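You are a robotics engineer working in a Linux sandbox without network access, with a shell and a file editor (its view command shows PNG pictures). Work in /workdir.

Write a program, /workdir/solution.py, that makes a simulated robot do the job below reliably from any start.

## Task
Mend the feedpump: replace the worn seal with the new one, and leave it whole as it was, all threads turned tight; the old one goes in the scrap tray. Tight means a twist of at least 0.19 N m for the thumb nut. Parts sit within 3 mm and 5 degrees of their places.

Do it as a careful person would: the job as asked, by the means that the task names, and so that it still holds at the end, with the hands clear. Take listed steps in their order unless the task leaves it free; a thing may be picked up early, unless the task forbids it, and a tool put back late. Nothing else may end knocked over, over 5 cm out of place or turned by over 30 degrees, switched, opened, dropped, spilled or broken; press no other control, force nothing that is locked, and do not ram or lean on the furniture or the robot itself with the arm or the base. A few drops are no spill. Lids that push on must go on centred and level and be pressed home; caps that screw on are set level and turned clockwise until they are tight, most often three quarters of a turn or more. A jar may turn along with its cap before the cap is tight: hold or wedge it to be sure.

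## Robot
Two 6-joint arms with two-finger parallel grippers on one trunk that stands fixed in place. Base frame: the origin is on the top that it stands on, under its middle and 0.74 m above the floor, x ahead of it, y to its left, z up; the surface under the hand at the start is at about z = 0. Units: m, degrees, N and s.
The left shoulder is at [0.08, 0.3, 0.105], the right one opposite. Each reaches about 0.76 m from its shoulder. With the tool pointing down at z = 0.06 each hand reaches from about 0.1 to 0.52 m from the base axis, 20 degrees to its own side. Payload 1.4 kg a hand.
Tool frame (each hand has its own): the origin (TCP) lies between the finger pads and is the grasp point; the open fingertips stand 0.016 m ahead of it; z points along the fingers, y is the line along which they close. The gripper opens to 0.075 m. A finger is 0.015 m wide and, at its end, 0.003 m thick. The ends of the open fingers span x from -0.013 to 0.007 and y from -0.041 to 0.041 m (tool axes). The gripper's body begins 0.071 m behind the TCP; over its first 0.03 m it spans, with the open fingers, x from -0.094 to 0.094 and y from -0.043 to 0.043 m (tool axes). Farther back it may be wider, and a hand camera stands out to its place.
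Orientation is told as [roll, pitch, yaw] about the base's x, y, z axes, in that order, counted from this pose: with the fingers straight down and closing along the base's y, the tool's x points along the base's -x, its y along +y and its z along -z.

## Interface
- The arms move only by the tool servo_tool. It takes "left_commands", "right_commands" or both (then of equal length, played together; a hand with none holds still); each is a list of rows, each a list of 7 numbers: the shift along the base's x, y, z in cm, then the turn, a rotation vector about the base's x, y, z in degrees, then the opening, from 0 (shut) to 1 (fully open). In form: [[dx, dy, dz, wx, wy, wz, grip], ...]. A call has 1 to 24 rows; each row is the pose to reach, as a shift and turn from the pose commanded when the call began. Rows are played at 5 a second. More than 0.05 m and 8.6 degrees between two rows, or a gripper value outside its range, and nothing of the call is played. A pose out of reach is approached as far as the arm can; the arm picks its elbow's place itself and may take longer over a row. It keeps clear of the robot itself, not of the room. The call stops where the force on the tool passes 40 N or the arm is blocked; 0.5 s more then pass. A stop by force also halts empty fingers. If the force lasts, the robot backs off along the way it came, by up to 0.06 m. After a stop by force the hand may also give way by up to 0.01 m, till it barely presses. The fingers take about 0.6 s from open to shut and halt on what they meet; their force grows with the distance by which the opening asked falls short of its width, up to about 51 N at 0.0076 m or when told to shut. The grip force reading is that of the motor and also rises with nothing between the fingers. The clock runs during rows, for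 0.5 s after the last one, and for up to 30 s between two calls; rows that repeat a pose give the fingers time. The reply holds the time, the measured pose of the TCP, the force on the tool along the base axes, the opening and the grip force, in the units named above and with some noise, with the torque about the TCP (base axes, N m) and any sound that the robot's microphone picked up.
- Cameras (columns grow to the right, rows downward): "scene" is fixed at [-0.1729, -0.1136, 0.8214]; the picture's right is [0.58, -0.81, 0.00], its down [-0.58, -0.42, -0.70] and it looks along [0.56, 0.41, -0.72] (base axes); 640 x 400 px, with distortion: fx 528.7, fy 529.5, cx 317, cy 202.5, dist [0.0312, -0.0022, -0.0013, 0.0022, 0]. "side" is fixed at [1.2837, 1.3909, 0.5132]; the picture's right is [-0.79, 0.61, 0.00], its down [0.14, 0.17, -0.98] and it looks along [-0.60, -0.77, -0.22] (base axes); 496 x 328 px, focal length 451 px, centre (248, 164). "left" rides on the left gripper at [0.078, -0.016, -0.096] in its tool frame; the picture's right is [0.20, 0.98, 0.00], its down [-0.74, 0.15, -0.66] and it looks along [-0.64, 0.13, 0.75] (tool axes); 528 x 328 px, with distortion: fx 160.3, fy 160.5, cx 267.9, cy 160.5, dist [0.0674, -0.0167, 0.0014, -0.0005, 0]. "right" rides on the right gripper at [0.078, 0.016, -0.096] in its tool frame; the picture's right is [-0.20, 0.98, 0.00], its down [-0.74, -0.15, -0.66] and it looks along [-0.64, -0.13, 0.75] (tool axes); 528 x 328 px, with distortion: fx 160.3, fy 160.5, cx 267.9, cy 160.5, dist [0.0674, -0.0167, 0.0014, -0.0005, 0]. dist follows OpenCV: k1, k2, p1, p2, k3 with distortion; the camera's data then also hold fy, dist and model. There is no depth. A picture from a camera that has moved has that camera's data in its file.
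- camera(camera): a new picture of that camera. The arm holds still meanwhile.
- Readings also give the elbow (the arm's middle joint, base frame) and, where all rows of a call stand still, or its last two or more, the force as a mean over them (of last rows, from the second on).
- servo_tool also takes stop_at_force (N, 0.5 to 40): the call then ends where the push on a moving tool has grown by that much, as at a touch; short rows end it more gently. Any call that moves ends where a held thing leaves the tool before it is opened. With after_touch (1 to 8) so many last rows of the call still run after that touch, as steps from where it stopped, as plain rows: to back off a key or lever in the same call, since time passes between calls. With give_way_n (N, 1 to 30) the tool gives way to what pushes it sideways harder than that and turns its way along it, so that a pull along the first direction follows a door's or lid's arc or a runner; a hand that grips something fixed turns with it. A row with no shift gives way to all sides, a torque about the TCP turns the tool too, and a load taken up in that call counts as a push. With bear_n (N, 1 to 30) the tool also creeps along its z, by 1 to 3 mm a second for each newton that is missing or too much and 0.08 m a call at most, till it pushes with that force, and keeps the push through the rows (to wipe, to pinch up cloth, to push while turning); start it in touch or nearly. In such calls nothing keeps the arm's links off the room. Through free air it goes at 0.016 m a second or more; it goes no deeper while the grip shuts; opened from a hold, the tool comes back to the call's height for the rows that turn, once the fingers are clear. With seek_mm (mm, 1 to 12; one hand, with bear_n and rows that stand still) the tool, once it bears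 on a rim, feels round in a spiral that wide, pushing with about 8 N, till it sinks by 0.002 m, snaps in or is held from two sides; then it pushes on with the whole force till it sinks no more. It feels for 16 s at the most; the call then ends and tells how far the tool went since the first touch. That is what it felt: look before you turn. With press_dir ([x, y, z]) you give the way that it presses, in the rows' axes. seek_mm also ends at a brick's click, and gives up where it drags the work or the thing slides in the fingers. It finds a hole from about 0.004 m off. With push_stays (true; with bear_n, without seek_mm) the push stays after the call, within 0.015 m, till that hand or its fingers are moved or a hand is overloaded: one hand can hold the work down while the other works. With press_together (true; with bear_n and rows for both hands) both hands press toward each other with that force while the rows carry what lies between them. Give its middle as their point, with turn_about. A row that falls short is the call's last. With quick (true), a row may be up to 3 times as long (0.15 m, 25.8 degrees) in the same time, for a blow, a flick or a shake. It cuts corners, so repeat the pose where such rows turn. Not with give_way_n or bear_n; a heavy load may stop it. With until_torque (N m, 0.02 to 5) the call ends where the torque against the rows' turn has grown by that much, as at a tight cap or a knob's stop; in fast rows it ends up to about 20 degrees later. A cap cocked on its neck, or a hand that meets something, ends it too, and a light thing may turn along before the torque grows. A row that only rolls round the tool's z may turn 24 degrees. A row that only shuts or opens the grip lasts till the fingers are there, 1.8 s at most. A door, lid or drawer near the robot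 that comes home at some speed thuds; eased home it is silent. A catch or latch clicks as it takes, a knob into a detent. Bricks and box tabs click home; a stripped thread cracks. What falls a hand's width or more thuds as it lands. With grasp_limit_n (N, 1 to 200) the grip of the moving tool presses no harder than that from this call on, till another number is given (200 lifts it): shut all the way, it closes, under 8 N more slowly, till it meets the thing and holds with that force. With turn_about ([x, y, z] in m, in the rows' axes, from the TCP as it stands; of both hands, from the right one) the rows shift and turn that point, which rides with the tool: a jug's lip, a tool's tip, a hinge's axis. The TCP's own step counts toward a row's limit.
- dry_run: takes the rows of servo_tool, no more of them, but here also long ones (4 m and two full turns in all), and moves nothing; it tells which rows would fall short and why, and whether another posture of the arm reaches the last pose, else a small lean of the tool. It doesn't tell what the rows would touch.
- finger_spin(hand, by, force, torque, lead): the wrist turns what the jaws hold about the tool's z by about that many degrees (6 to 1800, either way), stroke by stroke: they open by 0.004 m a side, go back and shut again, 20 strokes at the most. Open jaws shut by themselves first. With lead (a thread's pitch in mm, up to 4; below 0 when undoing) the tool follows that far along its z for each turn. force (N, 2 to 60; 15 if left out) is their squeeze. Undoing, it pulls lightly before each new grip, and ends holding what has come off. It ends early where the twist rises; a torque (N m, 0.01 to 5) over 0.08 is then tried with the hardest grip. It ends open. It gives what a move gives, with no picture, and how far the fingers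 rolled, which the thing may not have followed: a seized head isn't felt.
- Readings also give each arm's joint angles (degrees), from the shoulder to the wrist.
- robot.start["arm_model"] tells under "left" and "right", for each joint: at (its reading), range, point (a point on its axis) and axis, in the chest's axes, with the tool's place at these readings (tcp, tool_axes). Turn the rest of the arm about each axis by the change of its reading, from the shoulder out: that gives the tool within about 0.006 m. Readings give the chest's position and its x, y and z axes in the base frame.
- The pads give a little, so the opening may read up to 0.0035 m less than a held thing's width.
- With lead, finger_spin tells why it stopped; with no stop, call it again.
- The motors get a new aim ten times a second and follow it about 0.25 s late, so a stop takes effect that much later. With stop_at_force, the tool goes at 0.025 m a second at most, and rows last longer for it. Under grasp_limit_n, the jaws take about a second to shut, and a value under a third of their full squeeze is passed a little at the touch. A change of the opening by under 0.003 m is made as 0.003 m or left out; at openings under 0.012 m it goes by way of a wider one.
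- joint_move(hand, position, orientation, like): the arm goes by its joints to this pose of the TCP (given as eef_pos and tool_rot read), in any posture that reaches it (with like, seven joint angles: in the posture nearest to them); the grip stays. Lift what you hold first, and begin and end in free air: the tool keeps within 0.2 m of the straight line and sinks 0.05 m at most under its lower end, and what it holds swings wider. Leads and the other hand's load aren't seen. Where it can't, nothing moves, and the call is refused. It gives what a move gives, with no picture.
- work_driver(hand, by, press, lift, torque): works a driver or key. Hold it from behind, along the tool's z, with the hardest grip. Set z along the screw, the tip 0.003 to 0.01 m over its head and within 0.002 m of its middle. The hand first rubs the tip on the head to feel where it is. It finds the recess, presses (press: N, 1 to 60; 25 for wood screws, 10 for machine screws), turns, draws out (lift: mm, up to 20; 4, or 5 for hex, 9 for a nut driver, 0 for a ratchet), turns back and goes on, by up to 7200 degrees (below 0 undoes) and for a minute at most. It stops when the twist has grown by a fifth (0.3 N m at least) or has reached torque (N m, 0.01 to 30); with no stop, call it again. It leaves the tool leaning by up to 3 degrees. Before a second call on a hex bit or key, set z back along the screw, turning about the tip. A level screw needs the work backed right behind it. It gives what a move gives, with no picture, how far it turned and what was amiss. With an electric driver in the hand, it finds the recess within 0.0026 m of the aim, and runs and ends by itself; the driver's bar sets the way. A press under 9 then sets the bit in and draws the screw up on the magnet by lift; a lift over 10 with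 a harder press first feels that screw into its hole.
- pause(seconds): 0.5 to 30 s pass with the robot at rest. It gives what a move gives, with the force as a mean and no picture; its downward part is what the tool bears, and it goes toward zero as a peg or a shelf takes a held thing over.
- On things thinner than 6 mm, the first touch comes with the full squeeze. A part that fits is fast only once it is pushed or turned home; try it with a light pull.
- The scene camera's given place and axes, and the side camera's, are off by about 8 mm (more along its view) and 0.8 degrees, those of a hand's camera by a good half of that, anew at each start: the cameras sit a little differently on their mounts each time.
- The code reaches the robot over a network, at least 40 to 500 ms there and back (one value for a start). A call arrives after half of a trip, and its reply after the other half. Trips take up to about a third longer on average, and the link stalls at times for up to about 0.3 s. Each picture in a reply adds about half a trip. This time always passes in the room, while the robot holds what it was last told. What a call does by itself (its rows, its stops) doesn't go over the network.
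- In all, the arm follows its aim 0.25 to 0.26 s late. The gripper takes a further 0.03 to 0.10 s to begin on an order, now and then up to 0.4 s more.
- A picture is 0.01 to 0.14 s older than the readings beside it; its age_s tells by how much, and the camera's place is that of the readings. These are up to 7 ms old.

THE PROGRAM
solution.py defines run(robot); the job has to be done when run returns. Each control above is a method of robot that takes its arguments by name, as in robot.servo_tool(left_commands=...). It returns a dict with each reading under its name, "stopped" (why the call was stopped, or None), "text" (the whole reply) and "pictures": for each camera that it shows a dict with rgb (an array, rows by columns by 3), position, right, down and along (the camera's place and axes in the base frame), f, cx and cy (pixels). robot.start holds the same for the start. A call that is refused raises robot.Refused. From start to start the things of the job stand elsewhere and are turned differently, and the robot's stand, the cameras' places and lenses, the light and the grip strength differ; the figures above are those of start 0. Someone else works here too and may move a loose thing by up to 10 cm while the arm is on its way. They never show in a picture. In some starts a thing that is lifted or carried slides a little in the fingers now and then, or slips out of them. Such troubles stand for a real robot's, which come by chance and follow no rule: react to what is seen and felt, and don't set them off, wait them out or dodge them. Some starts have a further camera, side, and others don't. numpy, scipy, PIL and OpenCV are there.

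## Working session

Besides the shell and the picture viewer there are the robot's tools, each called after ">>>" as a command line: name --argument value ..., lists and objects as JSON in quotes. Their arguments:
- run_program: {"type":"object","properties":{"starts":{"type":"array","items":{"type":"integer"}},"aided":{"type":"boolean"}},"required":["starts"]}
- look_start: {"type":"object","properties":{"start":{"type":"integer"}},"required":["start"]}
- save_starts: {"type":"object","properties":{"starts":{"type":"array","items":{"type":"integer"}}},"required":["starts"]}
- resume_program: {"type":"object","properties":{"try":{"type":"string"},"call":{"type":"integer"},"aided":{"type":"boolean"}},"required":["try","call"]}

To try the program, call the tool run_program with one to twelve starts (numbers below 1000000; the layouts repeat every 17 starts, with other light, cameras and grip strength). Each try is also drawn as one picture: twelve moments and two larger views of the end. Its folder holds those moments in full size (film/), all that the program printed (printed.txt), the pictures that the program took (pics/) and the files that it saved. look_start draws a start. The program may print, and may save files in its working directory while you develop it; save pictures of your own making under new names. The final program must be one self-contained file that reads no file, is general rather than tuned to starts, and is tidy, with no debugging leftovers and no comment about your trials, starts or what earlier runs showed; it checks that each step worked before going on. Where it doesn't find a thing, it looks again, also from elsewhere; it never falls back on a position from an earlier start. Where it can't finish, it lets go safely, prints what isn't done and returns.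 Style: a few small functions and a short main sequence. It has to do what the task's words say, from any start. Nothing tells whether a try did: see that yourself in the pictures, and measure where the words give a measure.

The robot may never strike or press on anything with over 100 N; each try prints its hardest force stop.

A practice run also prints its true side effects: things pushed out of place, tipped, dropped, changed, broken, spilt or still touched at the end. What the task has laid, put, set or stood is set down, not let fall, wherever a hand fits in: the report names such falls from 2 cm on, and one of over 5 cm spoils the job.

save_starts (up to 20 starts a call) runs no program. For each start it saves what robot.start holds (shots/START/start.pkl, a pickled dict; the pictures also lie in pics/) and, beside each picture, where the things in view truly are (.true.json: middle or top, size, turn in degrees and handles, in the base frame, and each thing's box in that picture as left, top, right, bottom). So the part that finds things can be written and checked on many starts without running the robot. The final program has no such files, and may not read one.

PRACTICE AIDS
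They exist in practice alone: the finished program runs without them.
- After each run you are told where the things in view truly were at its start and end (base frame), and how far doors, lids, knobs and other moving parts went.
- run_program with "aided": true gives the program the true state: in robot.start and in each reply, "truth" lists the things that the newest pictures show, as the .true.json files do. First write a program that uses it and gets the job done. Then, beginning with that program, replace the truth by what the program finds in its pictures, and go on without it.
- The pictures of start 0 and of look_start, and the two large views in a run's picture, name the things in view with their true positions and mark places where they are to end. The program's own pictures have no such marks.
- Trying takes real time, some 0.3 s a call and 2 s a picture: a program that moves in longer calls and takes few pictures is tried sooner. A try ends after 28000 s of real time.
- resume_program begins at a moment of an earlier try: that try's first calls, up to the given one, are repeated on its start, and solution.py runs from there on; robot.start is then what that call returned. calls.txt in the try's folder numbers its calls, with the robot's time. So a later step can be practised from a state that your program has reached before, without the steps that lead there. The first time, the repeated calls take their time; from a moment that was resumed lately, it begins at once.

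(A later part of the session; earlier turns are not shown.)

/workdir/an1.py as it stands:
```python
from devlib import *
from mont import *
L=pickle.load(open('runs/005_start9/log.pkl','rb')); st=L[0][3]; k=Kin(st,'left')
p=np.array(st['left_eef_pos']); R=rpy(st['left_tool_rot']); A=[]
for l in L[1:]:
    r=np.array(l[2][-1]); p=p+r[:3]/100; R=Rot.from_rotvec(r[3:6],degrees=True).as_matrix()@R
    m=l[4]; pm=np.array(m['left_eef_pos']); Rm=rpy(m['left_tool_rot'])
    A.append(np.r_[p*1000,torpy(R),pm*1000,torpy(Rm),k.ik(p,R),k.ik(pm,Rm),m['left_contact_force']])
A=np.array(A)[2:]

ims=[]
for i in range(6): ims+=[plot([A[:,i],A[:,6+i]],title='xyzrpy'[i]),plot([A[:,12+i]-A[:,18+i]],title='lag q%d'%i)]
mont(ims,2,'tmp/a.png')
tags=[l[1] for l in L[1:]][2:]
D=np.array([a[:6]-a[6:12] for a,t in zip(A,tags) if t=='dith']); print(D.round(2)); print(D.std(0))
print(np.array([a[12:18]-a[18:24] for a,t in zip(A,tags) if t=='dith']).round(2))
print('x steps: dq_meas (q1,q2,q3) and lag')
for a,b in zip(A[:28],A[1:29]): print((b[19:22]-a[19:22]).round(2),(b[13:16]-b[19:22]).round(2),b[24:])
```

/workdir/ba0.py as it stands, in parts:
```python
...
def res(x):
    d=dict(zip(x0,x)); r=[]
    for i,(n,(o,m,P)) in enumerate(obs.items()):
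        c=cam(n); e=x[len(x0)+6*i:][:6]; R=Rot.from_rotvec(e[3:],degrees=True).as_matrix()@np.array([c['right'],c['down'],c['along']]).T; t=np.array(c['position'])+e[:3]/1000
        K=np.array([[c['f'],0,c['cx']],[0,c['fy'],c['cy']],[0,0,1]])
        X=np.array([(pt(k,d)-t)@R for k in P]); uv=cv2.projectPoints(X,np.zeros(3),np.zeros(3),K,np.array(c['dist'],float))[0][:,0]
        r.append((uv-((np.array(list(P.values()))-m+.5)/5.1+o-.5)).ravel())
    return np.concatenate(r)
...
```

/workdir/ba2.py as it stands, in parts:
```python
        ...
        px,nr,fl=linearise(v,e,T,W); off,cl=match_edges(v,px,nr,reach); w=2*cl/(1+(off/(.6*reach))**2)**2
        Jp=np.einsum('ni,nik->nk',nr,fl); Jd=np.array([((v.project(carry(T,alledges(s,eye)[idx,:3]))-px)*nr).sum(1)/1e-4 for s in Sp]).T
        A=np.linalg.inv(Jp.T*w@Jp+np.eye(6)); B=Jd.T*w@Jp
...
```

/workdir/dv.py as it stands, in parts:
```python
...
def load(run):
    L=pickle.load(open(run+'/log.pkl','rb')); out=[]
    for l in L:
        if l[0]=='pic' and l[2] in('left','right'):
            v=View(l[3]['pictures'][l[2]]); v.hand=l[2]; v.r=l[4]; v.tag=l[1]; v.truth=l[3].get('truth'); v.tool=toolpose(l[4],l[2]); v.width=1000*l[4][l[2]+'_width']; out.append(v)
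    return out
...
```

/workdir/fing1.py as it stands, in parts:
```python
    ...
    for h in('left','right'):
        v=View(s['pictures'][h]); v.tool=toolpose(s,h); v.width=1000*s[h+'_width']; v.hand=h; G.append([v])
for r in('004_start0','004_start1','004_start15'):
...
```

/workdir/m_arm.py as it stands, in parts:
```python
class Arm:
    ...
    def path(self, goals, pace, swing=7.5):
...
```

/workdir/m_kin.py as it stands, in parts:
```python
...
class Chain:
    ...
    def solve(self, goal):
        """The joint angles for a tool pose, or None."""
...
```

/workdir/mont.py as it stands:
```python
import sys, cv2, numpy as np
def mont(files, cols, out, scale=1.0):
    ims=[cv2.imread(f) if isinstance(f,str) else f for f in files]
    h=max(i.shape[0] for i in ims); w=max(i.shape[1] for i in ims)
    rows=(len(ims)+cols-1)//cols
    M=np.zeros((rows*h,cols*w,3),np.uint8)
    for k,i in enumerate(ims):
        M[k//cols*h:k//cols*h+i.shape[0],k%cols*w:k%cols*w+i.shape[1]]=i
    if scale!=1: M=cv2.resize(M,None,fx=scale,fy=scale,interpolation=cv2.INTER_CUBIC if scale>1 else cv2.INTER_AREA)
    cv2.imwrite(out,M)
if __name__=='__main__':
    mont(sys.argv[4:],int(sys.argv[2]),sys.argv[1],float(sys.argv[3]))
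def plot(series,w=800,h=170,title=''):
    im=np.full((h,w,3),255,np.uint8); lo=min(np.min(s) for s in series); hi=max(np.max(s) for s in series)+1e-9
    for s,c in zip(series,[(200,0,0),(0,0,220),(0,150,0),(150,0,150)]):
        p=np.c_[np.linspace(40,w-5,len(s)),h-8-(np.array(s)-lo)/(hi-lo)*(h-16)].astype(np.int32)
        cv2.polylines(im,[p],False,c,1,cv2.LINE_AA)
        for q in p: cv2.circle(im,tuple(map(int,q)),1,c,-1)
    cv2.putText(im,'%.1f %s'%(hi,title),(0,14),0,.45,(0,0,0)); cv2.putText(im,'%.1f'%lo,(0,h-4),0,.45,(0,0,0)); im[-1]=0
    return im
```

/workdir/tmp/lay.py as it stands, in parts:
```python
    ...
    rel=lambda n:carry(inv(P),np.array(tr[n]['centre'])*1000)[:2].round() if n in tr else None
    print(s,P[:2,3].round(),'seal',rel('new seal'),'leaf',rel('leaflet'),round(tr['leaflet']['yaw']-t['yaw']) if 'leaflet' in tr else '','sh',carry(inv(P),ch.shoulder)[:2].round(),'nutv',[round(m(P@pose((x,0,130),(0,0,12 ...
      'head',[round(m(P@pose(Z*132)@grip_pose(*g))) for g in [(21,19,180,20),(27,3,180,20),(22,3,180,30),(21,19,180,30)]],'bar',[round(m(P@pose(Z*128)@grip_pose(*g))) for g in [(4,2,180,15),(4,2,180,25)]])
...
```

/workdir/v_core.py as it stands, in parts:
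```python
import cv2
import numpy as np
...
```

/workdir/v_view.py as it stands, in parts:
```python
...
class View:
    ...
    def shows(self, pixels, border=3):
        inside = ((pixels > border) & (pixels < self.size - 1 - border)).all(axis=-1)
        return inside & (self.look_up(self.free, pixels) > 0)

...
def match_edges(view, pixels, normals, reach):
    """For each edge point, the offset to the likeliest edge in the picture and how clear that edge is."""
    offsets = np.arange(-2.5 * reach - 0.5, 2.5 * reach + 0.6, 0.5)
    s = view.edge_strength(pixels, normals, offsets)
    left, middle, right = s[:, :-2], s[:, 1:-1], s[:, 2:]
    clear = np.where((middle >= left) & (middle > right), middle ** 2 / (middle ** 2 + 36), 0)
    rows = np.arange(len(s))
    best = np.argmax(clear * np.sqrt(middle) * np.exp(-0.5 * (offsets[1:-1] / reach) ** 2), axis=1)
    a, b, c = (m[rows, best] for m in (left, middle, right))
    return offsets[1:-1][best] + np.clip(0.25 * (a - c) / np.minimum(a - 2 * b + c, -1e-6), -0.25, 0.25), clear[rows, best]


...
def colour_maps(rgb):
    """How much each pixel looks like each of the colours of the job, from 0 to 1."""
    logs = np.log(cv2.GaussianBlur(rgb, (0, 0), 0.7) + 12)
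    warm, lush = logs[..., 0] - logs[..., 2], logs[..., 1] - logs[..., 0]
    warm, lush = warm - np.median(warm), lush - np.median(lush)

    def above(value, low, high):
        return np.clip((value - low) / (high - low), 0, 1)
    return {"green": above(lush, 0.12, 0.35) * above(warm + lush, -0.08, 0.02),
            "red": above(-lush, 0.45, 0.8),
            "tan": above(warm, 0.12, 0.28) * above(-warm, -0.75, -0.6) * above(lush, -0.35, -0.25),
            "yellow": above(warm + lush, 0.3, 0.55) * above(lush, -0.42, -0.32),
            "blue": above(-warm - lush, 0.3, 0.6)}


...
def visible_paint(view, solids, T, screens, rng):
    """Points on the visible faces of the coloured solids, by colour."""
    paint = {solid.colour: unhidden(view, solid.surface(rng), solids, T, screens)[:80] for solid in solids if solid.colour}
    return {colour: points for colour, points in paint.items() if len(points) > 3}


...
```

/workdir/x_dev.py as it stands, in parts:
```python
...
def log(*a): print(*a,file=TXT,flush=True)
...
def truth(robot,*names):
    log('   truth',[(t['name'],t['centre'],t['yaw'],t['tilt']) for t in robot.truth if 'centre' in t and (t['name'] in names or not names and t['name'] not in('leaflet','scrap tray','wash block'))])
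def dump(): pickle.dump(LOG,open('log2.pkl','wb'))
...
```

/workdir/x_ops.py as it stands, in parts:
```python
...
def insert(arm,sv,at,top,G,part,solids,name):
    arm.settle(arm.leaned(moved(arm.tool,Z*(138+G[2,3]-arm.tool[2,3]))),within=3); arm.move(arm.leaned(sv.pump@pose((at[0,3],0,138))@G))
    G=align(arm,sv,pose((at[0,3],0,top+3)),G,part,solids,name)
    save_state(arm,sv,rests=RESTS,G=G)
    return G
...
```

```bash
cd /workdir && mkdir -p old && mv an1.py an2.py ba0.py ba1.py ba2.py fing0.py fing1.py devlib.py old/ && cat > p1_shapes.py <<'E'
"""Replaces the feed pump's worn seal with the new one, with one arm guided by its hand camera.

Lengths are in mm, angles in degrees, poses are 4 x 4 matrices.
"""
import cv2
import numpy as np
from scipy.optimize import least_squares
from scipy.spatial import ConvexHull
from scipy.spatial.transform import Rotation

# ---------------------------------------------------------------- geometry

X, Y, Z = np.eye(3)
inv, norm = np.linalg.inv, np.linalg.norm


def pose(shift=(0, 0, 0), turn=(0, 0, 0)):
    """A pose from a shift and a rotation vector."""
    T = np.eye(4)
    T[:3, :3] = cv2.Rodrigues(np.radians(np.asarray(turn, float)))[0]
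    T[:3, 3] = shift
    return T


def carry(T, points):
    return np.asarray(points, float) @ T[:3, :3].T + T[:3, 3]


def unit(v):
    return v / np.maximum(norm(v, axis=-1, keepdims=True), 1e-9)


def difference(A, B):
    """The shift and turn, in base axes, that take pose B to pose A."""
    return np.r_[A[:3, 3] - B[:3, 3], Rotation.from_matrix(A[:3, :3] @ B[:3, :3].T).as_rotvec(degrees=True)]


def moved(T, step):
    """Pose T after such a shift and turn."""
    return pose(T[:3, 3] + step[:3], step[3:]) @ pose(-T[:3, 3]) @ T


def raised(T, by):
    return pose(Z * by) @ T


def apart(A, B):
    """The level distance between two poses."""
    return norm((A - B)[:2, 3])


def freedom(mm=0, deg=0, pivot=(0, 0, 0)):
    """The ways in which a pose is uncertain: one twist (shift, turn) per column."""
    shifts, turns = np.eye(3) * mm, np.eye(3) * deg
    twists = np.block([[shifts, 0 * shifts], [np.cross(pivot, np.radians(turns)), turns]]).T
    return twists[:, twists.any(axis=0)]


def segment(a, b, pitch=2.0):
    """Points along a straight edge, each with the edge's direction."""
    a, b = np.asarray(a, float), np.asarray(b, float)
    n = max(1, round(norm(b - a) / pitch))
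    return np.c_[a + np.outer((np.arange(n) + 0.5) / n, b - a), np.tile(unit(b - a), (n, 1))]


def circle(radius, centre, n=None):
    """Points round a level circle, each with the circle's direction."""
    a = np.linspace(0, 2 * np.pi, n or int(np.clip(5 * radius, 16, 56)), endpoint=False)
    spokes = np.c_[np.cos(a), np.sin(a), 0 * a]
    return np.c_[centre + radius * spokes, np.cross(Z, spokes)]


def carry_edges(T, edges):
    return np.c_[carry(T, edges[:, :3]), edges[:, 3:] @ T[:3, :3].T]


# ---------------------------------------------------------------- shapes

class Solid:
    """A convex body, with the edges that a camera can see on it."""

    def __init__(self, corners, lines=(), colour=None):
        self.corners, self.lines, self.colour = np.asarray(corners, float), np.reshape(lines, (-1, 6)), colour
        hull = ConvexHull(self.corners)
        self.planes = np.unique(hull.equations.round(6), axis=0)
        pairs = {tuple(sorted(pair)) for a, b, c in hull.simplices for pair in ((a, b), (b, c), (c, a))}
        wire = np.vstack([self.corners] + [segment(*self.corners[[a, b]], 3)[:, :3] for a, b in sorted(pairs)])
        self.wire = wire[np.unique(np.floor(wire / 3), axis=0, return_index=True)[1]]

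    def edges(self, eye):
        return self.lines

    def surface(self, rng, n=600):
        middle = self.corners.mean(axis=0)
        rays = rng.standard_normal((n, 3)) * np.ptp(self.corners, axis=0)
        depth = -(self.planes[:, :3] @ middle + self.planes[:, 3])
        return middle + rays / (rays @ self.planes[:, :3].T / depth).max(axis=1)[:, None]

    def gap(self, points):
        return (self.planes[:, :3] @ points.T + self.planes[:, 3:]).max(axis=0).min()

    def hides(self, points, eye, skin=0.3):
        normals, offsets = self.planes[:, :3].T, self.planes[:, 3] + skin
        start, end = points @ normals + offsets, eye @ normals + offsets
        crossing = start / np.where(start == end, 1e-9, start - end)
        enter = np.where(start > 0, np.where(end > 0, 2, crossing), 0).max(axis=1)
        leave = np.where((start <= 0) & (end > 0), crossing, 1).min(axis=1)
        return enter < leave


class Box(Solid):
    """An upright box with half sizes a and b, from height z0 to z1, perhaps with marks on it."""

    def __init__(self, a, b, z0, z1, marks=(), colour=None):
        c = [(x, y, z) for x in (-a, a) for y in (-b, b) for z in (z0, z1)]
        lines = [segment(c[i], c[i + k]) for i in range(8) for k in (1, 2, 4) if not i & k]
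        super().__init__(c, np.vstack([*lines, *marks]), colour)


class Round(Solid):
    """An upright cylinder from height z0 to z1, perhaps with marks on it."""

    def __init__(self, radius, z0, z1, marks=(), colour=None):
        self.radius, self.ends = radius, (z0, z1)
        corners = np.vstack([circle(radius, Z * z, 20)[:, :3] for z in self.ends])
        super().__init__(corners, np.vstack([*(circle(radius, Z * z) for z in self.ends), *marks]), colour)

    def edges(self, eye):
        graze = np.arccos(min(1, self.radius / max(np.hypot(*eye[:2]), 1e-9)))
        sides = [segment(*[(self.radius * np.cos(a), self.radius * np.sin(a), z) for z in self.ends], 1.5)
                 for a in np.arctan2(eye[1], eye[0]) + np.array([graze, -graze])]
        return np.vstack([self.lines] + sides)


class Placed(Solid):
    """A copy of a solid at pose T."""

    def __init__(self, solid, T):
        super().__init__(carry(T, solid.corners), colour=solid.colour)
        self.solid, self.at = solid, T

    def edges(self, eye):
        return carry_edges(self.at, self.solid.edges(carry(inv(self.at), eye)))


def gap_between(solids, T, others, U):
    """The free space between solids at pose T and others at pose U; below 0 where they overlap."""
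    mine, theirs = (np.vstack([solid.wire for solid in group]) for group in (solids, others))
    mine, theirs = carry(inv(U) @ T, mine), carry(inv(T) @ U, theirs)
    return min(*(solid.gap(mine) for solid in others), *(solid.gap(theirs) for solid in solids))
E
cat > p2_view.py <<'E'


# ---------------------------------------------------------------- pictures

class View:
    """One picture with its lens. `eye` is the camera's pose, `screens` are (solids, pose) that may hide things."""

    def __init__(self, picture):
        self.rgb = np.asarray(picture["rgb"], np.float32)
        self.size = np.array(self.rgb.shape[1::-1])
        self.f = np.array([picture["f"], picture.get("fy", picture["f"])])
        self.centre = np.array([picture["cx"], picture["cy"]])
        self.dist = np.array(picture.get("dist", np.zeros(5)), float)
        self.eye, self.screens, self.blurred = pose(1000 * np.array(picture["position"])), [], {}
        self.eye[:3, :3] = Rotation.from_matrix(np.array([picture[k] for k in ("right", "down", "along")]).T).as_matrix()
        self.lines, self.colours = edge_maps(self.rgb), colour_maps(self.rgb)

    def project(self, points):
        """The pixels of points in the base frame; those out of view land far outside."""
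        points = carry(inv(self.eye), points)
        x, y = (points[..., i] / np.maximum(points[..., 2], 1e-3) for i in (0, 1))
        k1, k2, p1, p2, k3 = self.dist
        r2 = np.minimum(x * x + y * y, 3.5)
        gain = 1 + r2 * (k1 + r2 * (k2 + r2 * k3))
        u, v = x * gain + 2 * p1 * x * y + p2 * (r2 + 2 * x * x), y * gain + 2 * p2 * x * y + p1 * (r2 + 2 * y * y)
        return np.clip(np.stack([u, v], -1) * self.f + self.centre, -9999, 9999)

    def patches(self, colour, height, most=6):
        """Where the largest patches of a colour lie, if they are at this height."""
        _, _, stats, middles = cv2.connectedComponentsWithStats((self.colours[colour] > 0.5).astype(np.uint8))
        lens = np.array([[self.f[0], 0, self.centre[0]], [0, self.f[1], self.centre[1]], [0, 0, 1]])
        for k in 1 + np.argsort(-stats[1:, cv2.CC_STAT_AREA])[:most]:
            ray = self.eye[:3, :3] @ np.r_[cv2.undistortPoints(middles[k][None, None], lens, self.dist)[0, 0], 1]
            if ray[2] < -0.1 and stats[k, cv2.CC_STAT_AREA] > 8:
                yield (self.eye[:3, 3] + ray * (height - self.eye[2, 3]) / ray[2]) * (1, 1, 0)

    def look_up(self, image, pixels, *layer):
        u, v = (np.clip(pixels[..., i] + 0.5, 0, self.size[i] - 1).astype(int) for i in (0, 1))
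        return image[(*layer, v, u)]

    def maps(self, blur):
        if blur not in self.blurred:
            self.blurred[blur] = (np.array([cv2.GaussianBlur(m, (0, 0), blur) for m in self.lines]),
                                  {name: cv2.GaussianBlur(m, (0, 0), blur) for name, m in self.colours.items()})
        return self.blurred[blur]

    def unhidden(self, points, solids, T):
        """Those points, on solids at pose T, that the picture shows."""
        pixels = self.project(carry(T, points[:, :3]))
        points = points[((pixels > 3) & (pixels < self.size - 4)).all(axis=1)]
        for others, U in [(solids, T), *self.screens]:
            to_theirs, eye = inv(U) @ T, carry(inv(U), self.eye[:3, 3])
            for solid in others:
                points = points[~solid.hides(carry(to_theirs, points[:, :3]), eye)]
        return points

    def edges(self, solids, T):
        eye = carry(inv(T), self.eye[:3, 3])
        return self.unhidden(np.vstack([solid.edges(eye) for solid in solids]), solids, T)

    def paint(self, solids, T):
        """Points on the visible faces of the coloured solids, by colour."""
        rng = np.random.default_rng(0)
        paint = {solid.colour: self.unhidden(solid.surface(rng), solids, T)[:80] for solid in solids if solid.colour}
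        return {colour: points for colour, points in paint.items() if len(points) > 3}

    def flow(self, points, T, ways):
        """The pixels of points at pose T, and how they move with each of the ways."""
        moves = ways[:3].T[:, None] + np.cross(np.radians(ways[3:].T)[:, None], points)
        pixels = self.project(carry(T, points))
        return pixels, ((self.project(carry(T, points + 0.01 * moves)) - pixels) / 0.01).transpose(1, 2, 0)

    def normals(self, edges, T):
        along = self.project(carry(T, edges[:, :3] + 0.01 * edges[:, 3:])) - self.project(carry(T, edges[:, :3]))
        return unit(along)[:, ::-1] * (1, -1)

    def match(self, pixels, normals, reach):
        """For each edge point, the offset to the likeliest edge in the picture and how clear that edge is."""
        offsets = np.arange(-2.5 * reach - 0.5, 2.5 * reach + 0.6, 0.5)
        spots, along = pixels[:, None] + normals[:, None] * offsets[:, None], normals[:, ::-1] * (1, -1)
        step = sum(side * cv2.remap(self.rgb, (spots + (0.6 * side * normals + t * along)[:, None]).astype(np.float32), None,
                                    cv2.INTER_CUBIC, borderMode=cv2.BORDER_REPLICATE) for side in (-1, 1) for t in (-1, 0, 1))
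        contrast = norm(step, axis=-1) / 3 ** 1.5
        left, middle, right = contrast[:, :-2], contrast[:, 1:-1], contrast[:, 2:]
        clear = np.where((middle >= left) & (middle > right), middle ** 2 / (middle ** 2 + 36), 0)
        best = np.argmax(clear * np.sqrt(middle) * np.exp(-0.5 * (offsets[1:-1] / reach) ** 2), axis=1)
        a, b, c, clear = (m[np.arange(len(best)), best] for m in (left, middle, right, clear))
        return offsets[1:-1][best] + np.clip(0.25 * (a - c) / np.minimum(a - 2 * b + c, -1e-6), -0.25, 0.25), clear


def colour_maps(rgb):
    """How much each pixel looks like each of the colours of the job, from 0 to 1."""
    logs = np.log(cv2.GaussianBlur(rgb, (0, 0), 0.7) + 12)
    warm, lush = logs[..., 0] - logs[..., 2], logs[..., 1] - logs[..., 0]
    warm, lush = warm - np.median(warm), lush - np.median(lush)

    def above(value, low, high):
        return np.clip((value - low) / (high - low), 0, 1)
    return {"green": above(lush, 0.12, 0.35) * above(warm + lush, -0.08, 0.02),
            "red": above(-lush, 0.45, 0.8),
            "tan": above(warm, 0.12, 0.28) * above(-warm, -0.75, -0.6) * above(lush, -0.35, -0.25),
            "yellow": above(warm + lush, 0.3, 0.55) * above(lush, -0.42, -0.32),
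            "blue": above(-warm - lush, 0.3, 0.6)}


def edge_maps(rgb):
    """How clear an edge is at each pixel, for eight directions of its normal."""
    smooth = cv2.GaussianBlur(rgb, (0, 0), 0.7)
    gx, gy = (cv2.Sobel(smooth, -1, dx, 1 - dx) / 8 for dx in (1, 0))
    maps = np.array([norm(gx * np.cos(a) + gy * np.sin(a), axis=-1) for a in np.arange(8) * np.pi / 8])
    return ((maps - 0.8 * maps.mean(axis=0)) / (maps.max(axis=0) + 8)).astype(np.float32)


def search(view, solids, T, ways, blurs, tries):
    """Samples poses of solids round T, from coarse to fine, for the best match of edges and colours. Also gives its score."""
    rng, n = np.random.default_rng(0), ways.shape[1]
    amount, spread, score = np.zeros(n), np.eye(n), 0.0
    for blur in blurs:
        edges = rng.permutation(view.edges(solids, T))[:200]
        if len(edges) < 20:
            return T, 0.0
        lines, colours = view.maps(blur)
        normals, (pixels, flow) = view.normals(edges, T), view.flow(edges[:, :3], T, ways)
        bins = np.round(np.arctan2(normals[:, 1], normals[:, 0]) * 8 / np.pi).astype(int) % 8
        paint = [(colours[colour], *view.flow(points, T, ways)) for colour, points in view.paint(solids, T).items()]
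        step = np.zeros(n)
        for _ in range(3):
            steps = np.vstack([step, step + rng.standard_normal((tries, n)) @ spread.T])
            scores = view.look_up(lines, pixels + np.tensordot(steps, flow, (1, 2)), bins).mean(axis=1) * (1 + blur)
            for image, spots, moves in paint:
                scores += 0.5 * view.look_up(image, spots + np.tensordot(steps, moves, (1, 2))).mean(axis=1) / len(paint)
            scores -= 0.004 * ((amount + steps) ** 2).sum(axis=1)
            step, score = steps[np.argmax(scores)], scores.max()
            spread = np.linalg.cholesky(np.cov(steps[np.argsort(-scores)[:max(tries // 40, 12)]].T) + 1e-4 * np.eye(n))
        amount += step
        T = T @ pose(*(ways @ step).reshape(2, 3))
        spread = 1.5 * spread + 0.1 * np.eye(n)
    return T, float(score)


def fit(view, solids, T, ways):
    """Refines the pose T of solids along the given ways. Also gives the share of their edges and colours that it found."""
    amount = np.zeros(ways.shape[1])
    for reach in (2, 1.5, 1, 0.7, 0.7):
        edges = view.edges(solids, T)
        if len(edges) < 20:
            return T, 0.0
        normals, (pixels, flow) = view.normals(edges, T), view.flow(edges[:, :3], T, ways)
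        offset, clear = view.match(pixels, normals, reach)
        J, step = np.einsum("ni,nik->nk", normals, flow), 0 * amount
        for _ in range(5):
            weight = 2 * clear / (1 + ((offset - J @ step) / (0.6 * reach)) ** 2) ** 2
            step = np.linalg.solve(J.T * weight @ J + np.eye(len(step)), J.T @ (weight * offset) - amount)
        amount += step
        T = T @ pose(*(ways @ step).reshape(2, 3))
    paint = [view.look_up(view.colours[colour], view.project(carry(T, points))).mean() for colour, points in view.paint(solids, T).items()]
    return T, float(np.mean(clear * (np.abs(offset - J @ step) < 0.7)) * min(1, 2.5 * max(paint, default=1)))


def follow(view, solids, T, ways):
    """The pose of solids that are known to be near T, and how well they fit there."""
    return fit(view, solids, search(view, solids, T, ways, (1.5, 0.8), 800)[0], ways)


def find(view, solids, starts, ways, most=3):
    """The best fits of solids, as (pose, share), from many rough starting poses."""
    rough = sorted((search(view, solids, T, ways, (3,), 300) for T in starts), key=lambda found: -found[1])
    fine = [fit(view, solids, search(view, solids, T, ways, (3, 1.5, 0.8), 2000)[0], ways) for T, _ in rough[:most]]
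    return sorted(fine, key=lambda found: -found[1])
E
cat > p3_things.py <<'E'


# ---------------------------------------------------------------- the things of the job

DOWN = np.diag([-1.0, 1.0, -1.0, 1.0])
FULL_OPENING, FINGERTIP = 75, 16
FINGER_OUTLINE = np.array([[5.5, 23.2, -49.9], [5.4, 7.4, -11.7], [5.2, 4.7, 4.2], [5.2, 2.3, 17], [3.2, 0.2, 16],
                           [-5.9, 0.2, 16], [-16.8, 0, 3.5], [-48.3, 2, -32]])
FINGER_KNEE = [[5.4, 0, -12], [5.4, 7.6, -12], [-31, 0, -12], [-31, 7.6, -12]]
FINGER_PIECES = (FINGER_KNEE + [[5.3, 0, 16.5], [5.3, 2.5, 16.5], [-6, 0, 16.5], [-6, 2.5, 16.5]],
                 FINGER_KNEE + [[7, 0, -70], [7, 32, -70], [-65, 0, -55], [-65, 26, -55]])
GRIPPER_BODY = Box(94, 48, -125, -64)


@cache
def gripper(width):
    """The gripper's solids in the tool's frame, at this opening."""
    return [Solid((piece + Y * width / 2) * (1, side, 1)) for piece in FINGER_PIECES for side in (1, -1)] + [GRIPPER_BODY]


def finger_outline(width):
    """The fingers' edges as the hand camera sees them, on a token body that hides nothing."""
    outlines = [(FINGER_OUTLINE + Y * width / 2) * (1, side, 1) for side in (1, -1)]
    lines = [segment(a, b, 3) for outline in outlines for a, b in zip(outline, outline[1:])]
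    return [Solid([0 * X, 0.1 * X, 0.1 * Y, 0.1 * Z], np.vstack(lines))]


# The pump's frame: x along the line of its studs, y toward its motor, z up from the bench.
STUDS, STUD_TOP, PLUNGER_TOP = (28, -28), 126, 95.3
PUMP = [Box(84.3, 54.3, 0, 8.2), Box(47.3, 32.8, 8.2, 40, colour="green"), Box(43.9, 26, 40, 46),
        Box(38.8, 19.9, 46, 62.4, colour="tan"), Placed(Round(16.9, 33, 92.8), pose(Z * 28, -90 * X))]
POSTS = [Solid(Round(radius, z0, z1).corners + X * x) for x, radius, z0, z1 in
         [(0, 11.5, 62, 70), (0, 4.5, 70, PLUNGER_TOP), *((x, 2.5, 62, STUD_TOP) for x in STUDS)]]
TRAY, TRAY_FLOOR = [Box(55, 55, 0, 25, colour="red")], 4
HEAD = [Box(38.8, 19.8, 0, 40, [circle(3.4, (x, 0, 40)) for x in STUDS]), Solid(Box(6, 31, 24, 36).corners)]
BAR = [Box(38.8, 12.9, 0, 8.7, [circle(3.4, (x, 0, 8.7)) for x in STUDS])]
NUT = [Round(13.1, 3.8, 12.9, [circle(3, Z * 12.9)])]
COLLAR = [Round(11, 0, 9, [circle(5.4, Z * 9)], "blue")]
NEW_SEAL = [Round(10.5, 0, 10, colour="yellow")]
WORN_SEAL = [Round(10.5, 0, 10)]
E
sed -i 's/^import cv2$/from functools import cache\n\nimport cv2/' p1_shapes.py
cat > tmp/base.py <<'E'
import sys; sys.path.insert(0,'/workdir')
import os
for _f in ('p1_shapes','p2_view','p3_things','p4_arm','p5_job'):
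    if os.path.exists('/workdir/'+_f+'.py'): exec(open('/workdir/'+_f+'.py').read())
import pickle,glob,json,time
from mont import mont,plot
np.set_printoptions(precision=2, suppress=True, linewidth=200)
def shot(s):
    st=pickle.load(open(f'/workdir/shots/{s}/start.pkl','rb')); tr={}
    for f in glob.glob(f'/workdir/shots/{s}/pics/*.true.json')+glob.glob(f'/workdir/shots/{s%17}/pics/*.true.json'):
        for t in json.load(open(f))['things']:
            if 'centre' in t: tr.setdefault(t['name'],pose((t['centre'][0]*1000,t['centre'][1]*1000,0),(0,0,t['yaw'])))
    tr['pump']=tr.get('wash block',tr.get('pump head'))
    return st,tr
def draw(v,items,s=5,box=None,half=80,g=0.7):
    pts=[v.project(carry(T,e[:,:3])) for e,T in items]
    if box is None:
        c=np.vstack(pts); c=(c.min(0)+c.max(0))/2
    else: c=np.array(box)
    o=np.clip((c-half).astype(int),0,v.size-2*half)
    a=v.rgb[o[1]:o[1]+2*half,o[0]:o[0]+2*half,::-1]; a=(255*(a/255.)**g).astype(np.uint8)
    a=cv2.resize(a,None,fx=s,fy=s,interpolation=cv2.INTER_CUBIC)
    for p,col in zip(pts,[(0,0,255),(0,255,0),(255,0,0),(0,255,255),(255,0,255)]*3):
        for q in (p-o+.5)*s-.5: cv2.circle(a,(int(q[0]*16),int(q[1]*16)),14,col,-1,cv2.LINE_AA,4)
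    return a
E
cat > tmp/f1.py <<'E'
exec(open('/workdir/tmp/base.py').read())
WHOLE=PUMP+[Placed(s,pose(Z*62.2)) for s in HEAD]+[Placed(BAR[0],pose(Z*102.1))]+[Placed(NUT[0],pose((x,0,111))) for x in STUDS]
for s in map(int,sys.argv[1:]):
    st,tr=shot(s); out=[]
    for cam in ('scene','side'):
        if cam not in st['pictures']: continue
        t0=time.time(); v=View(st['pictures'][cam])
        spots=[p for p in v.patches('green',25) if norm(p)<800]
        F=find(v,WHOLE,[pose(p,Z*a) for p in spots for a in range(0,360,30)],freedom((18,18,6),(0.7,0.7,10)))
        out.append('%s n=%d %s'%(cam,len(spots),' '.join('(%.2f %d %d)'%(q,apart(T,tr['pump']),difference(T,tr['pump'])[5]) for T,q in F))+' %.0fs'%(time.time()-t0))
    print(s,' | '.join(out),flush=True)
E
export OMP_NUM_THREADS=1; (python3 tmp/f1.py $(seq 0 16) > tmp/o1 & python3 tmp/f1.py $(seq 17 33) > tmp/o2; wait); cat tmp/o1 tmp/o2
```

```text
0 scene n=2 (0.72 22 0) (0.72 22 0) (0.64 22 -179) 1s | side n=1 (0.65 11 0) (0.55 12 179) (0.37 16 -57) 1s
1 scene n=1 (0.77 17 0) (0.77 19 0) (0.69 21 -179) 1s | side n=5 (0.30 15 0) (0.23 15 179) (0.23 15 179) 1s
2 scene n=3 (0.75 14 0) (0.75 14 0) (0.75 14 0) 1s | side n=0  0s
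3 scene n=1 (0.71 8 0) (0.71 8 0) (0.66 8 179) 1s | side n=1 (0.52 4 0) (0.52 5 0) (0.45 4 -179) 1s
4 scene n=1 (0.75 5 0) (0.75 6 0) (0.68 6 -179) 1s | side n=2 (0.63 2 0) (0.63 2 0) (0.62 2 0) 1s
5 scene n=2 (0.77 10 0) (0.77 10 0) (0.70 10 -179) 1s | side n=3 (0.67 15 0) (0.67 15 0) (0.67 15 0) 1s
6 scene n=2 (0.63 8 -1) (0.62 10 -1) (0.56 12 179) 1s | side n=0  0s
7 scene n=2 (0.55 20 -1) (0.54 20 -1) (0.50 20 178) 1s | side n=1 (0.68 15 -1) (0.67 16 -1) (0.60 15 178) 1s
8 scene n=2 (0.69 22 0) (0.69 22 0) (0.61 23 -179) 1s | side n=2 (0.78 3 0) (0.78 3 0) (0.73 4 179) 1s
9 scene n=2 (0.74 7 0) (0.74 7 0) (0.65 6 -179) 1s | side n=1 (0.11 479 -76) (0.07 461 -25) (0.07 454 167) 1s
10 scene n=2 (0.60 4 0) (0.60 5 0) (0.56 5 179) 1s | side n=1 (0.58 7 0) (0.58 7 0) (0.51 7 179) 1s
11 scene n=2 (0.72 12 0) (0.72 12 0) (0.63 14 179) 1s | side n=2 (0.75 9 0) (0.75 9 0) (0.68 8 179) 1s
12 scene n=2 (0.60 14 0) (0.60 15 0) (0.56 16 179) 1s | side n=0  0s
13 scene n=2 (0.70 6 0) (0.70 6 0) (0.62 6 -179) 1s | side n=2 (0.65 15 0) (0.64 14 0) (0.64 15 0) 1s
14 scene n=2 (0.62 19 -1) (0.62 18 -1) (0.56 16 179) 1s | side n=2 (0.74 5 0) (0.74 6 0) (0.70 7 -179) 1s
15 scene n=3 (0.64 28 0) (0.54 27 179) (0.29 8 -87) 1s | side n=2 (0.79 0 0) (0.79 0 0) (0.71 0 179) 1s
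16 scene n=2 (0.66 9 0) (0.66 9 0) (0.60 4 -179) 1s | side n=5 (0.47 13 0) (0.47 13 0) (0.47 13 0) 1s
17 scene n=1 (0.70 12 0) (0.70 12 0) (0.64 11 -179) 1s | side n=1 (0.73 33 0) (0.69 30 179) (0.69 29 179) 1s
18 scene n=1 (0.59 16 0) (0.58 16 0) (0.54 17 179) 1s | side n=1 (0.53 373 -72) (0.01 424 167) (0.00 407 -22) 1s
19 scene n=2 (0.67 4 0) (0.67 4 0) (0.62 5 179) 1s | side n=2 (0.68 1 0) (0.67 1 -1) (0.66 2 178) 1s
20 scene n=3 (0.41 25 0) (0.41 13 1) (0.38 25 -179) 1s | side n=1 (0.49 5 164) (0.43 17 -25) (0.40 27 119) 1s
21 scene n=1 (0.69 6 0) (0.69 5 0) (0.60 5 -179) 1s | side n=3 (0.43 10 0) (0.43 10 0) (0.14 499 -35) 1s
22 scene n=2 (0.64 29 0) (0.64 29 0) (0.57 28 179) 1s | side n=2 (0.55 8 0) (0.55 8 0) (0.48 8 -179) 1s
23 scene n=2 (0.62 6 0) (0.62 6 0) (0.58 3 -179) 1s | side n=2 (0.30 3 0) (0.22 11 -149) (0.14 16 29) 1s
24 scene n=3 (0.53 16 0) (0.53 16 0) (0.51 16 -179) 1s | side n=0  0s
25 scene n=2 (0.62 30 0) (0.61 29 0) (0.59 29 -179) 1s | side n=1 (0.68 1 0) (0.68 1 0) (0.61 2 179) 1s
26 scene n=2 (0.58 13 0) (0.58 12 0) (0.52 13 179) 1s | side n=2 (0.48 402 -74) (0.22 6 0) (0.20 6 179) 1s
27 scene n=3 (0.82 13 0) (0.82 13 0) (0.76 12 -179) 1s | side n=2 (0.10 11 0) (0.10 11 179) (0.10 11 179) 1s
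28 scene n=5 (0.38 19 179) (0.36 18 0) (0.35 17 0) 1s | side n=1 (0.71 12 0) (0.70 11 0) (0.64 11 179) 1s
29 scene n=2 (0.63 7 0) (0.62 6 0) (0.57 6 179) 1s | side n=1 (0.31 13 0) (0.31 14 0) (0.31 17 179) 1s
30 scene n=2 (0.58 12 0) (0.58 11 0) (0.55 8 -179) 1s | side n=4 (0.75 9 0) (0.74 9 0) (0.74 9 0) 1s
31 scene n=1 (0.78 8 0) (0.78 8 0) (0.71 8 -179) 1s | side n=0  0s
32 scene n=2 (0.67 14 0) (0.61 14 -179) (0.61 14 -179) 1s | side n=2 (0.35 15 0) (0.35 15 0) (0.22 15 179) 1s
33 scene n=1 (0.70 8 0) (0.70 8 0) (0.63 8 179) 1s | side n=1 (0.74 11 0) (0.64 30 -5) (0.57 48 160) 1s
```

```bash
cd /workdir && cat > tmp/f2.py <<'E'
exec(open('/workdir/tmp/base.py').read())
for s in map(int,sys.argv[1:]):
    st,tr=shot(s); out=[]
    for cam in ('scene','side','left','right'):
        if cam not in st['pictures']: continue
        v=View(st['pictures'][cam])
        spots=[p for p in v.patches('yellow',7) if apart(pose(p),tr['pump'])<450]
        F=[follow(v,NEW_SEAL,pose(p),freedom((4,4,1))) for p in spots]
        if F: out.append('%s %s'%(cam,' '.join('(%.2f %d)'%(q,apart(T,tr['new seal'])) for T,q in F)))
    out.append('TRAY')
    for cam in ('scene','side'):
        if cam not in st['pictures']: continue
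        v=View(st['pictures'][cam])
        spots=[p for p in v.patches('red',12,3) if apart(pose(p),tr['pump'])<450]
        F=find(v,TRAY,[pose(p,Z*a) for p in spots for a in range(0,90,30)],freedom((18,18,3),(0.3,0.3,10)),2)[:1]
        if F: out.append('%s'%(' '.join('(%.2f %d)'%(q,apart(T,tr['scrap tray'])) for T,q in F)))
    print(s,' | '.join(out),flush=True)
E
export OMP_NUM_THREADS=1; (python3 tmp/f2.py $(seq 0 16) > tmp/o1 & python3 tmp/f2.py $(seq 17 33) > tmp/o2; wait); cat tmp/o1 tmp/o2
```

```text
0 scene (0.89 21) (0.55 299) | left (0.87 3) (0.87 3) | TRAY | (0.60 15) | (0.77 41)
1 scene (0.32 26) | side (0.91 15) | left (0.90 11) | TRAY | (0.55 23) | (0.65 19)
2 scene (0.91 13) | side (0.57 14) | left (0.77 11) | TRAY | (0.61 3) | (0.67 19)
3 scene (0.90 12) | left (0.93 6) | TRAY | (0.63 9) | (0.55 7)
4 scene (0.95 17) | side (0.08 389) | left (0.13 8) | TRAY | (0.37 19) | (0.46 4)
5 side (0.82 13) | left (0.89 4) | TRAY | (0.54 20) | (0.63 15)
6 scene (0.78 10) | side (0.56 8) | TRAY | (0.54 15) | (0.64 8)
7 scene (0.61 18) | side (0.40 15) | TRAY | (0.48 17) | (0.58 12)
8 scene (0.83 50) | side (0.31 2) | left (0.65 9) | TRAY | (0.72 36) | (0.20 91)
9 scene (0.38 8) | side (0.34 20) | left (0.60 15) | TRAY | (0.71 10) | (0.51 15)
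10 scene (0.80 17) | side (0.51 511) | left (0.18 366) | TRAY | (0.49 27) | (0.54 8)
11 scene (0.94 53) | side (0.68 10) | left (0.88 10) (0.36 485) | TRAY | (0.70 29) | (0.62 4)
12 scene (0.88 23) | left (0.83 7) | TRAY | (0.71 30) | (0.49 6)
13 left (0.47 15) (0.47 15) | TRAY | (0.51 6) | (0.65 19)
14 scene (0.90 20) | side (0.21 7) | left (0.93 6) | TRAY | (0.42 23) | (0.57 2)
15 scene (0.92 28) | side (0.68 0) | left (0.25 544) | TRAY | (0.62 31) | (0.47 2)
16 scene (0.54 10) | side (0.33 376) (0.25 420) | left (0.93 6) | TRAY | (0.63 11) | (0.65 13)
17 scene (0.85 8) (0.41 317) (0.49 283) | side (0.96 44) | left (0.76 12) (0.76 12) | TRAY | (0.63 9) | (0.78 50)
18 scene (0.88 22) | left (0.92 2) | TRAY | (0.47 23) | (0.58 9)
19 scene (0.91 18) | left (0.83 9) | TRAY | (0.71 22) | (0.71 4)
20 scene (0.72 18) | left (0.92 7) | TRAY | (0.56 26) | (0.81 13)
21 side (0.38 397) (0.59 11) | TRAY | (0.43 11) | (0.53 10)
22 scene (0.80 34) (0.80 33) | side (0.19 411) (0.05 458) | left (0.89 8) | TRAY | (0.56 18) | (0.65 9)
23 scene (0.33 11) | side (0.38 4) | TRAY | (0.63 12) | (0.72 7)
24 scene (0.55 18) | side (0.51 8) | TRAY | (0.47 16) | (0.51 8)
25 scene (0.90 29) | side (0.53 2) | left (0.84 8) | TRAY | (0.49 35) | (0.01 41)
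26 scene (0.88 11) | side (0.14 6) | left (0.57 11) (0.57 11) | TRAY | (0.34 5) | (0.58 5)
27 scene (0.69 490) (0.95 11) | side (0.39 11) | TRAY | (0.63 9) | (0.18 6)
28 scene (0.95 17) | left (0.97 12) (0.59 499) | TRAY | (0.53 20) | (0.64 13)
29 scene (0.93 7) | left (0.92 2) | TRAY | (0.50 12) | (0.53 18)
30 left (0.71 11) (0.71 11) | TRAY | (0.51 6) | (0.67 10)
31 scene (0.94 11) | left (0.83 13) | TRAY | (0.45 7) | (0.62 3)
32 scene (0.90 11) | side (0.27 16) | left (0.16 531) | TRAY | (0.53 6) | (0.56 17)
33 scene (0.92 16) | left (0.94 9) | TRAY | (0.68 22) | (0.82 48)
```

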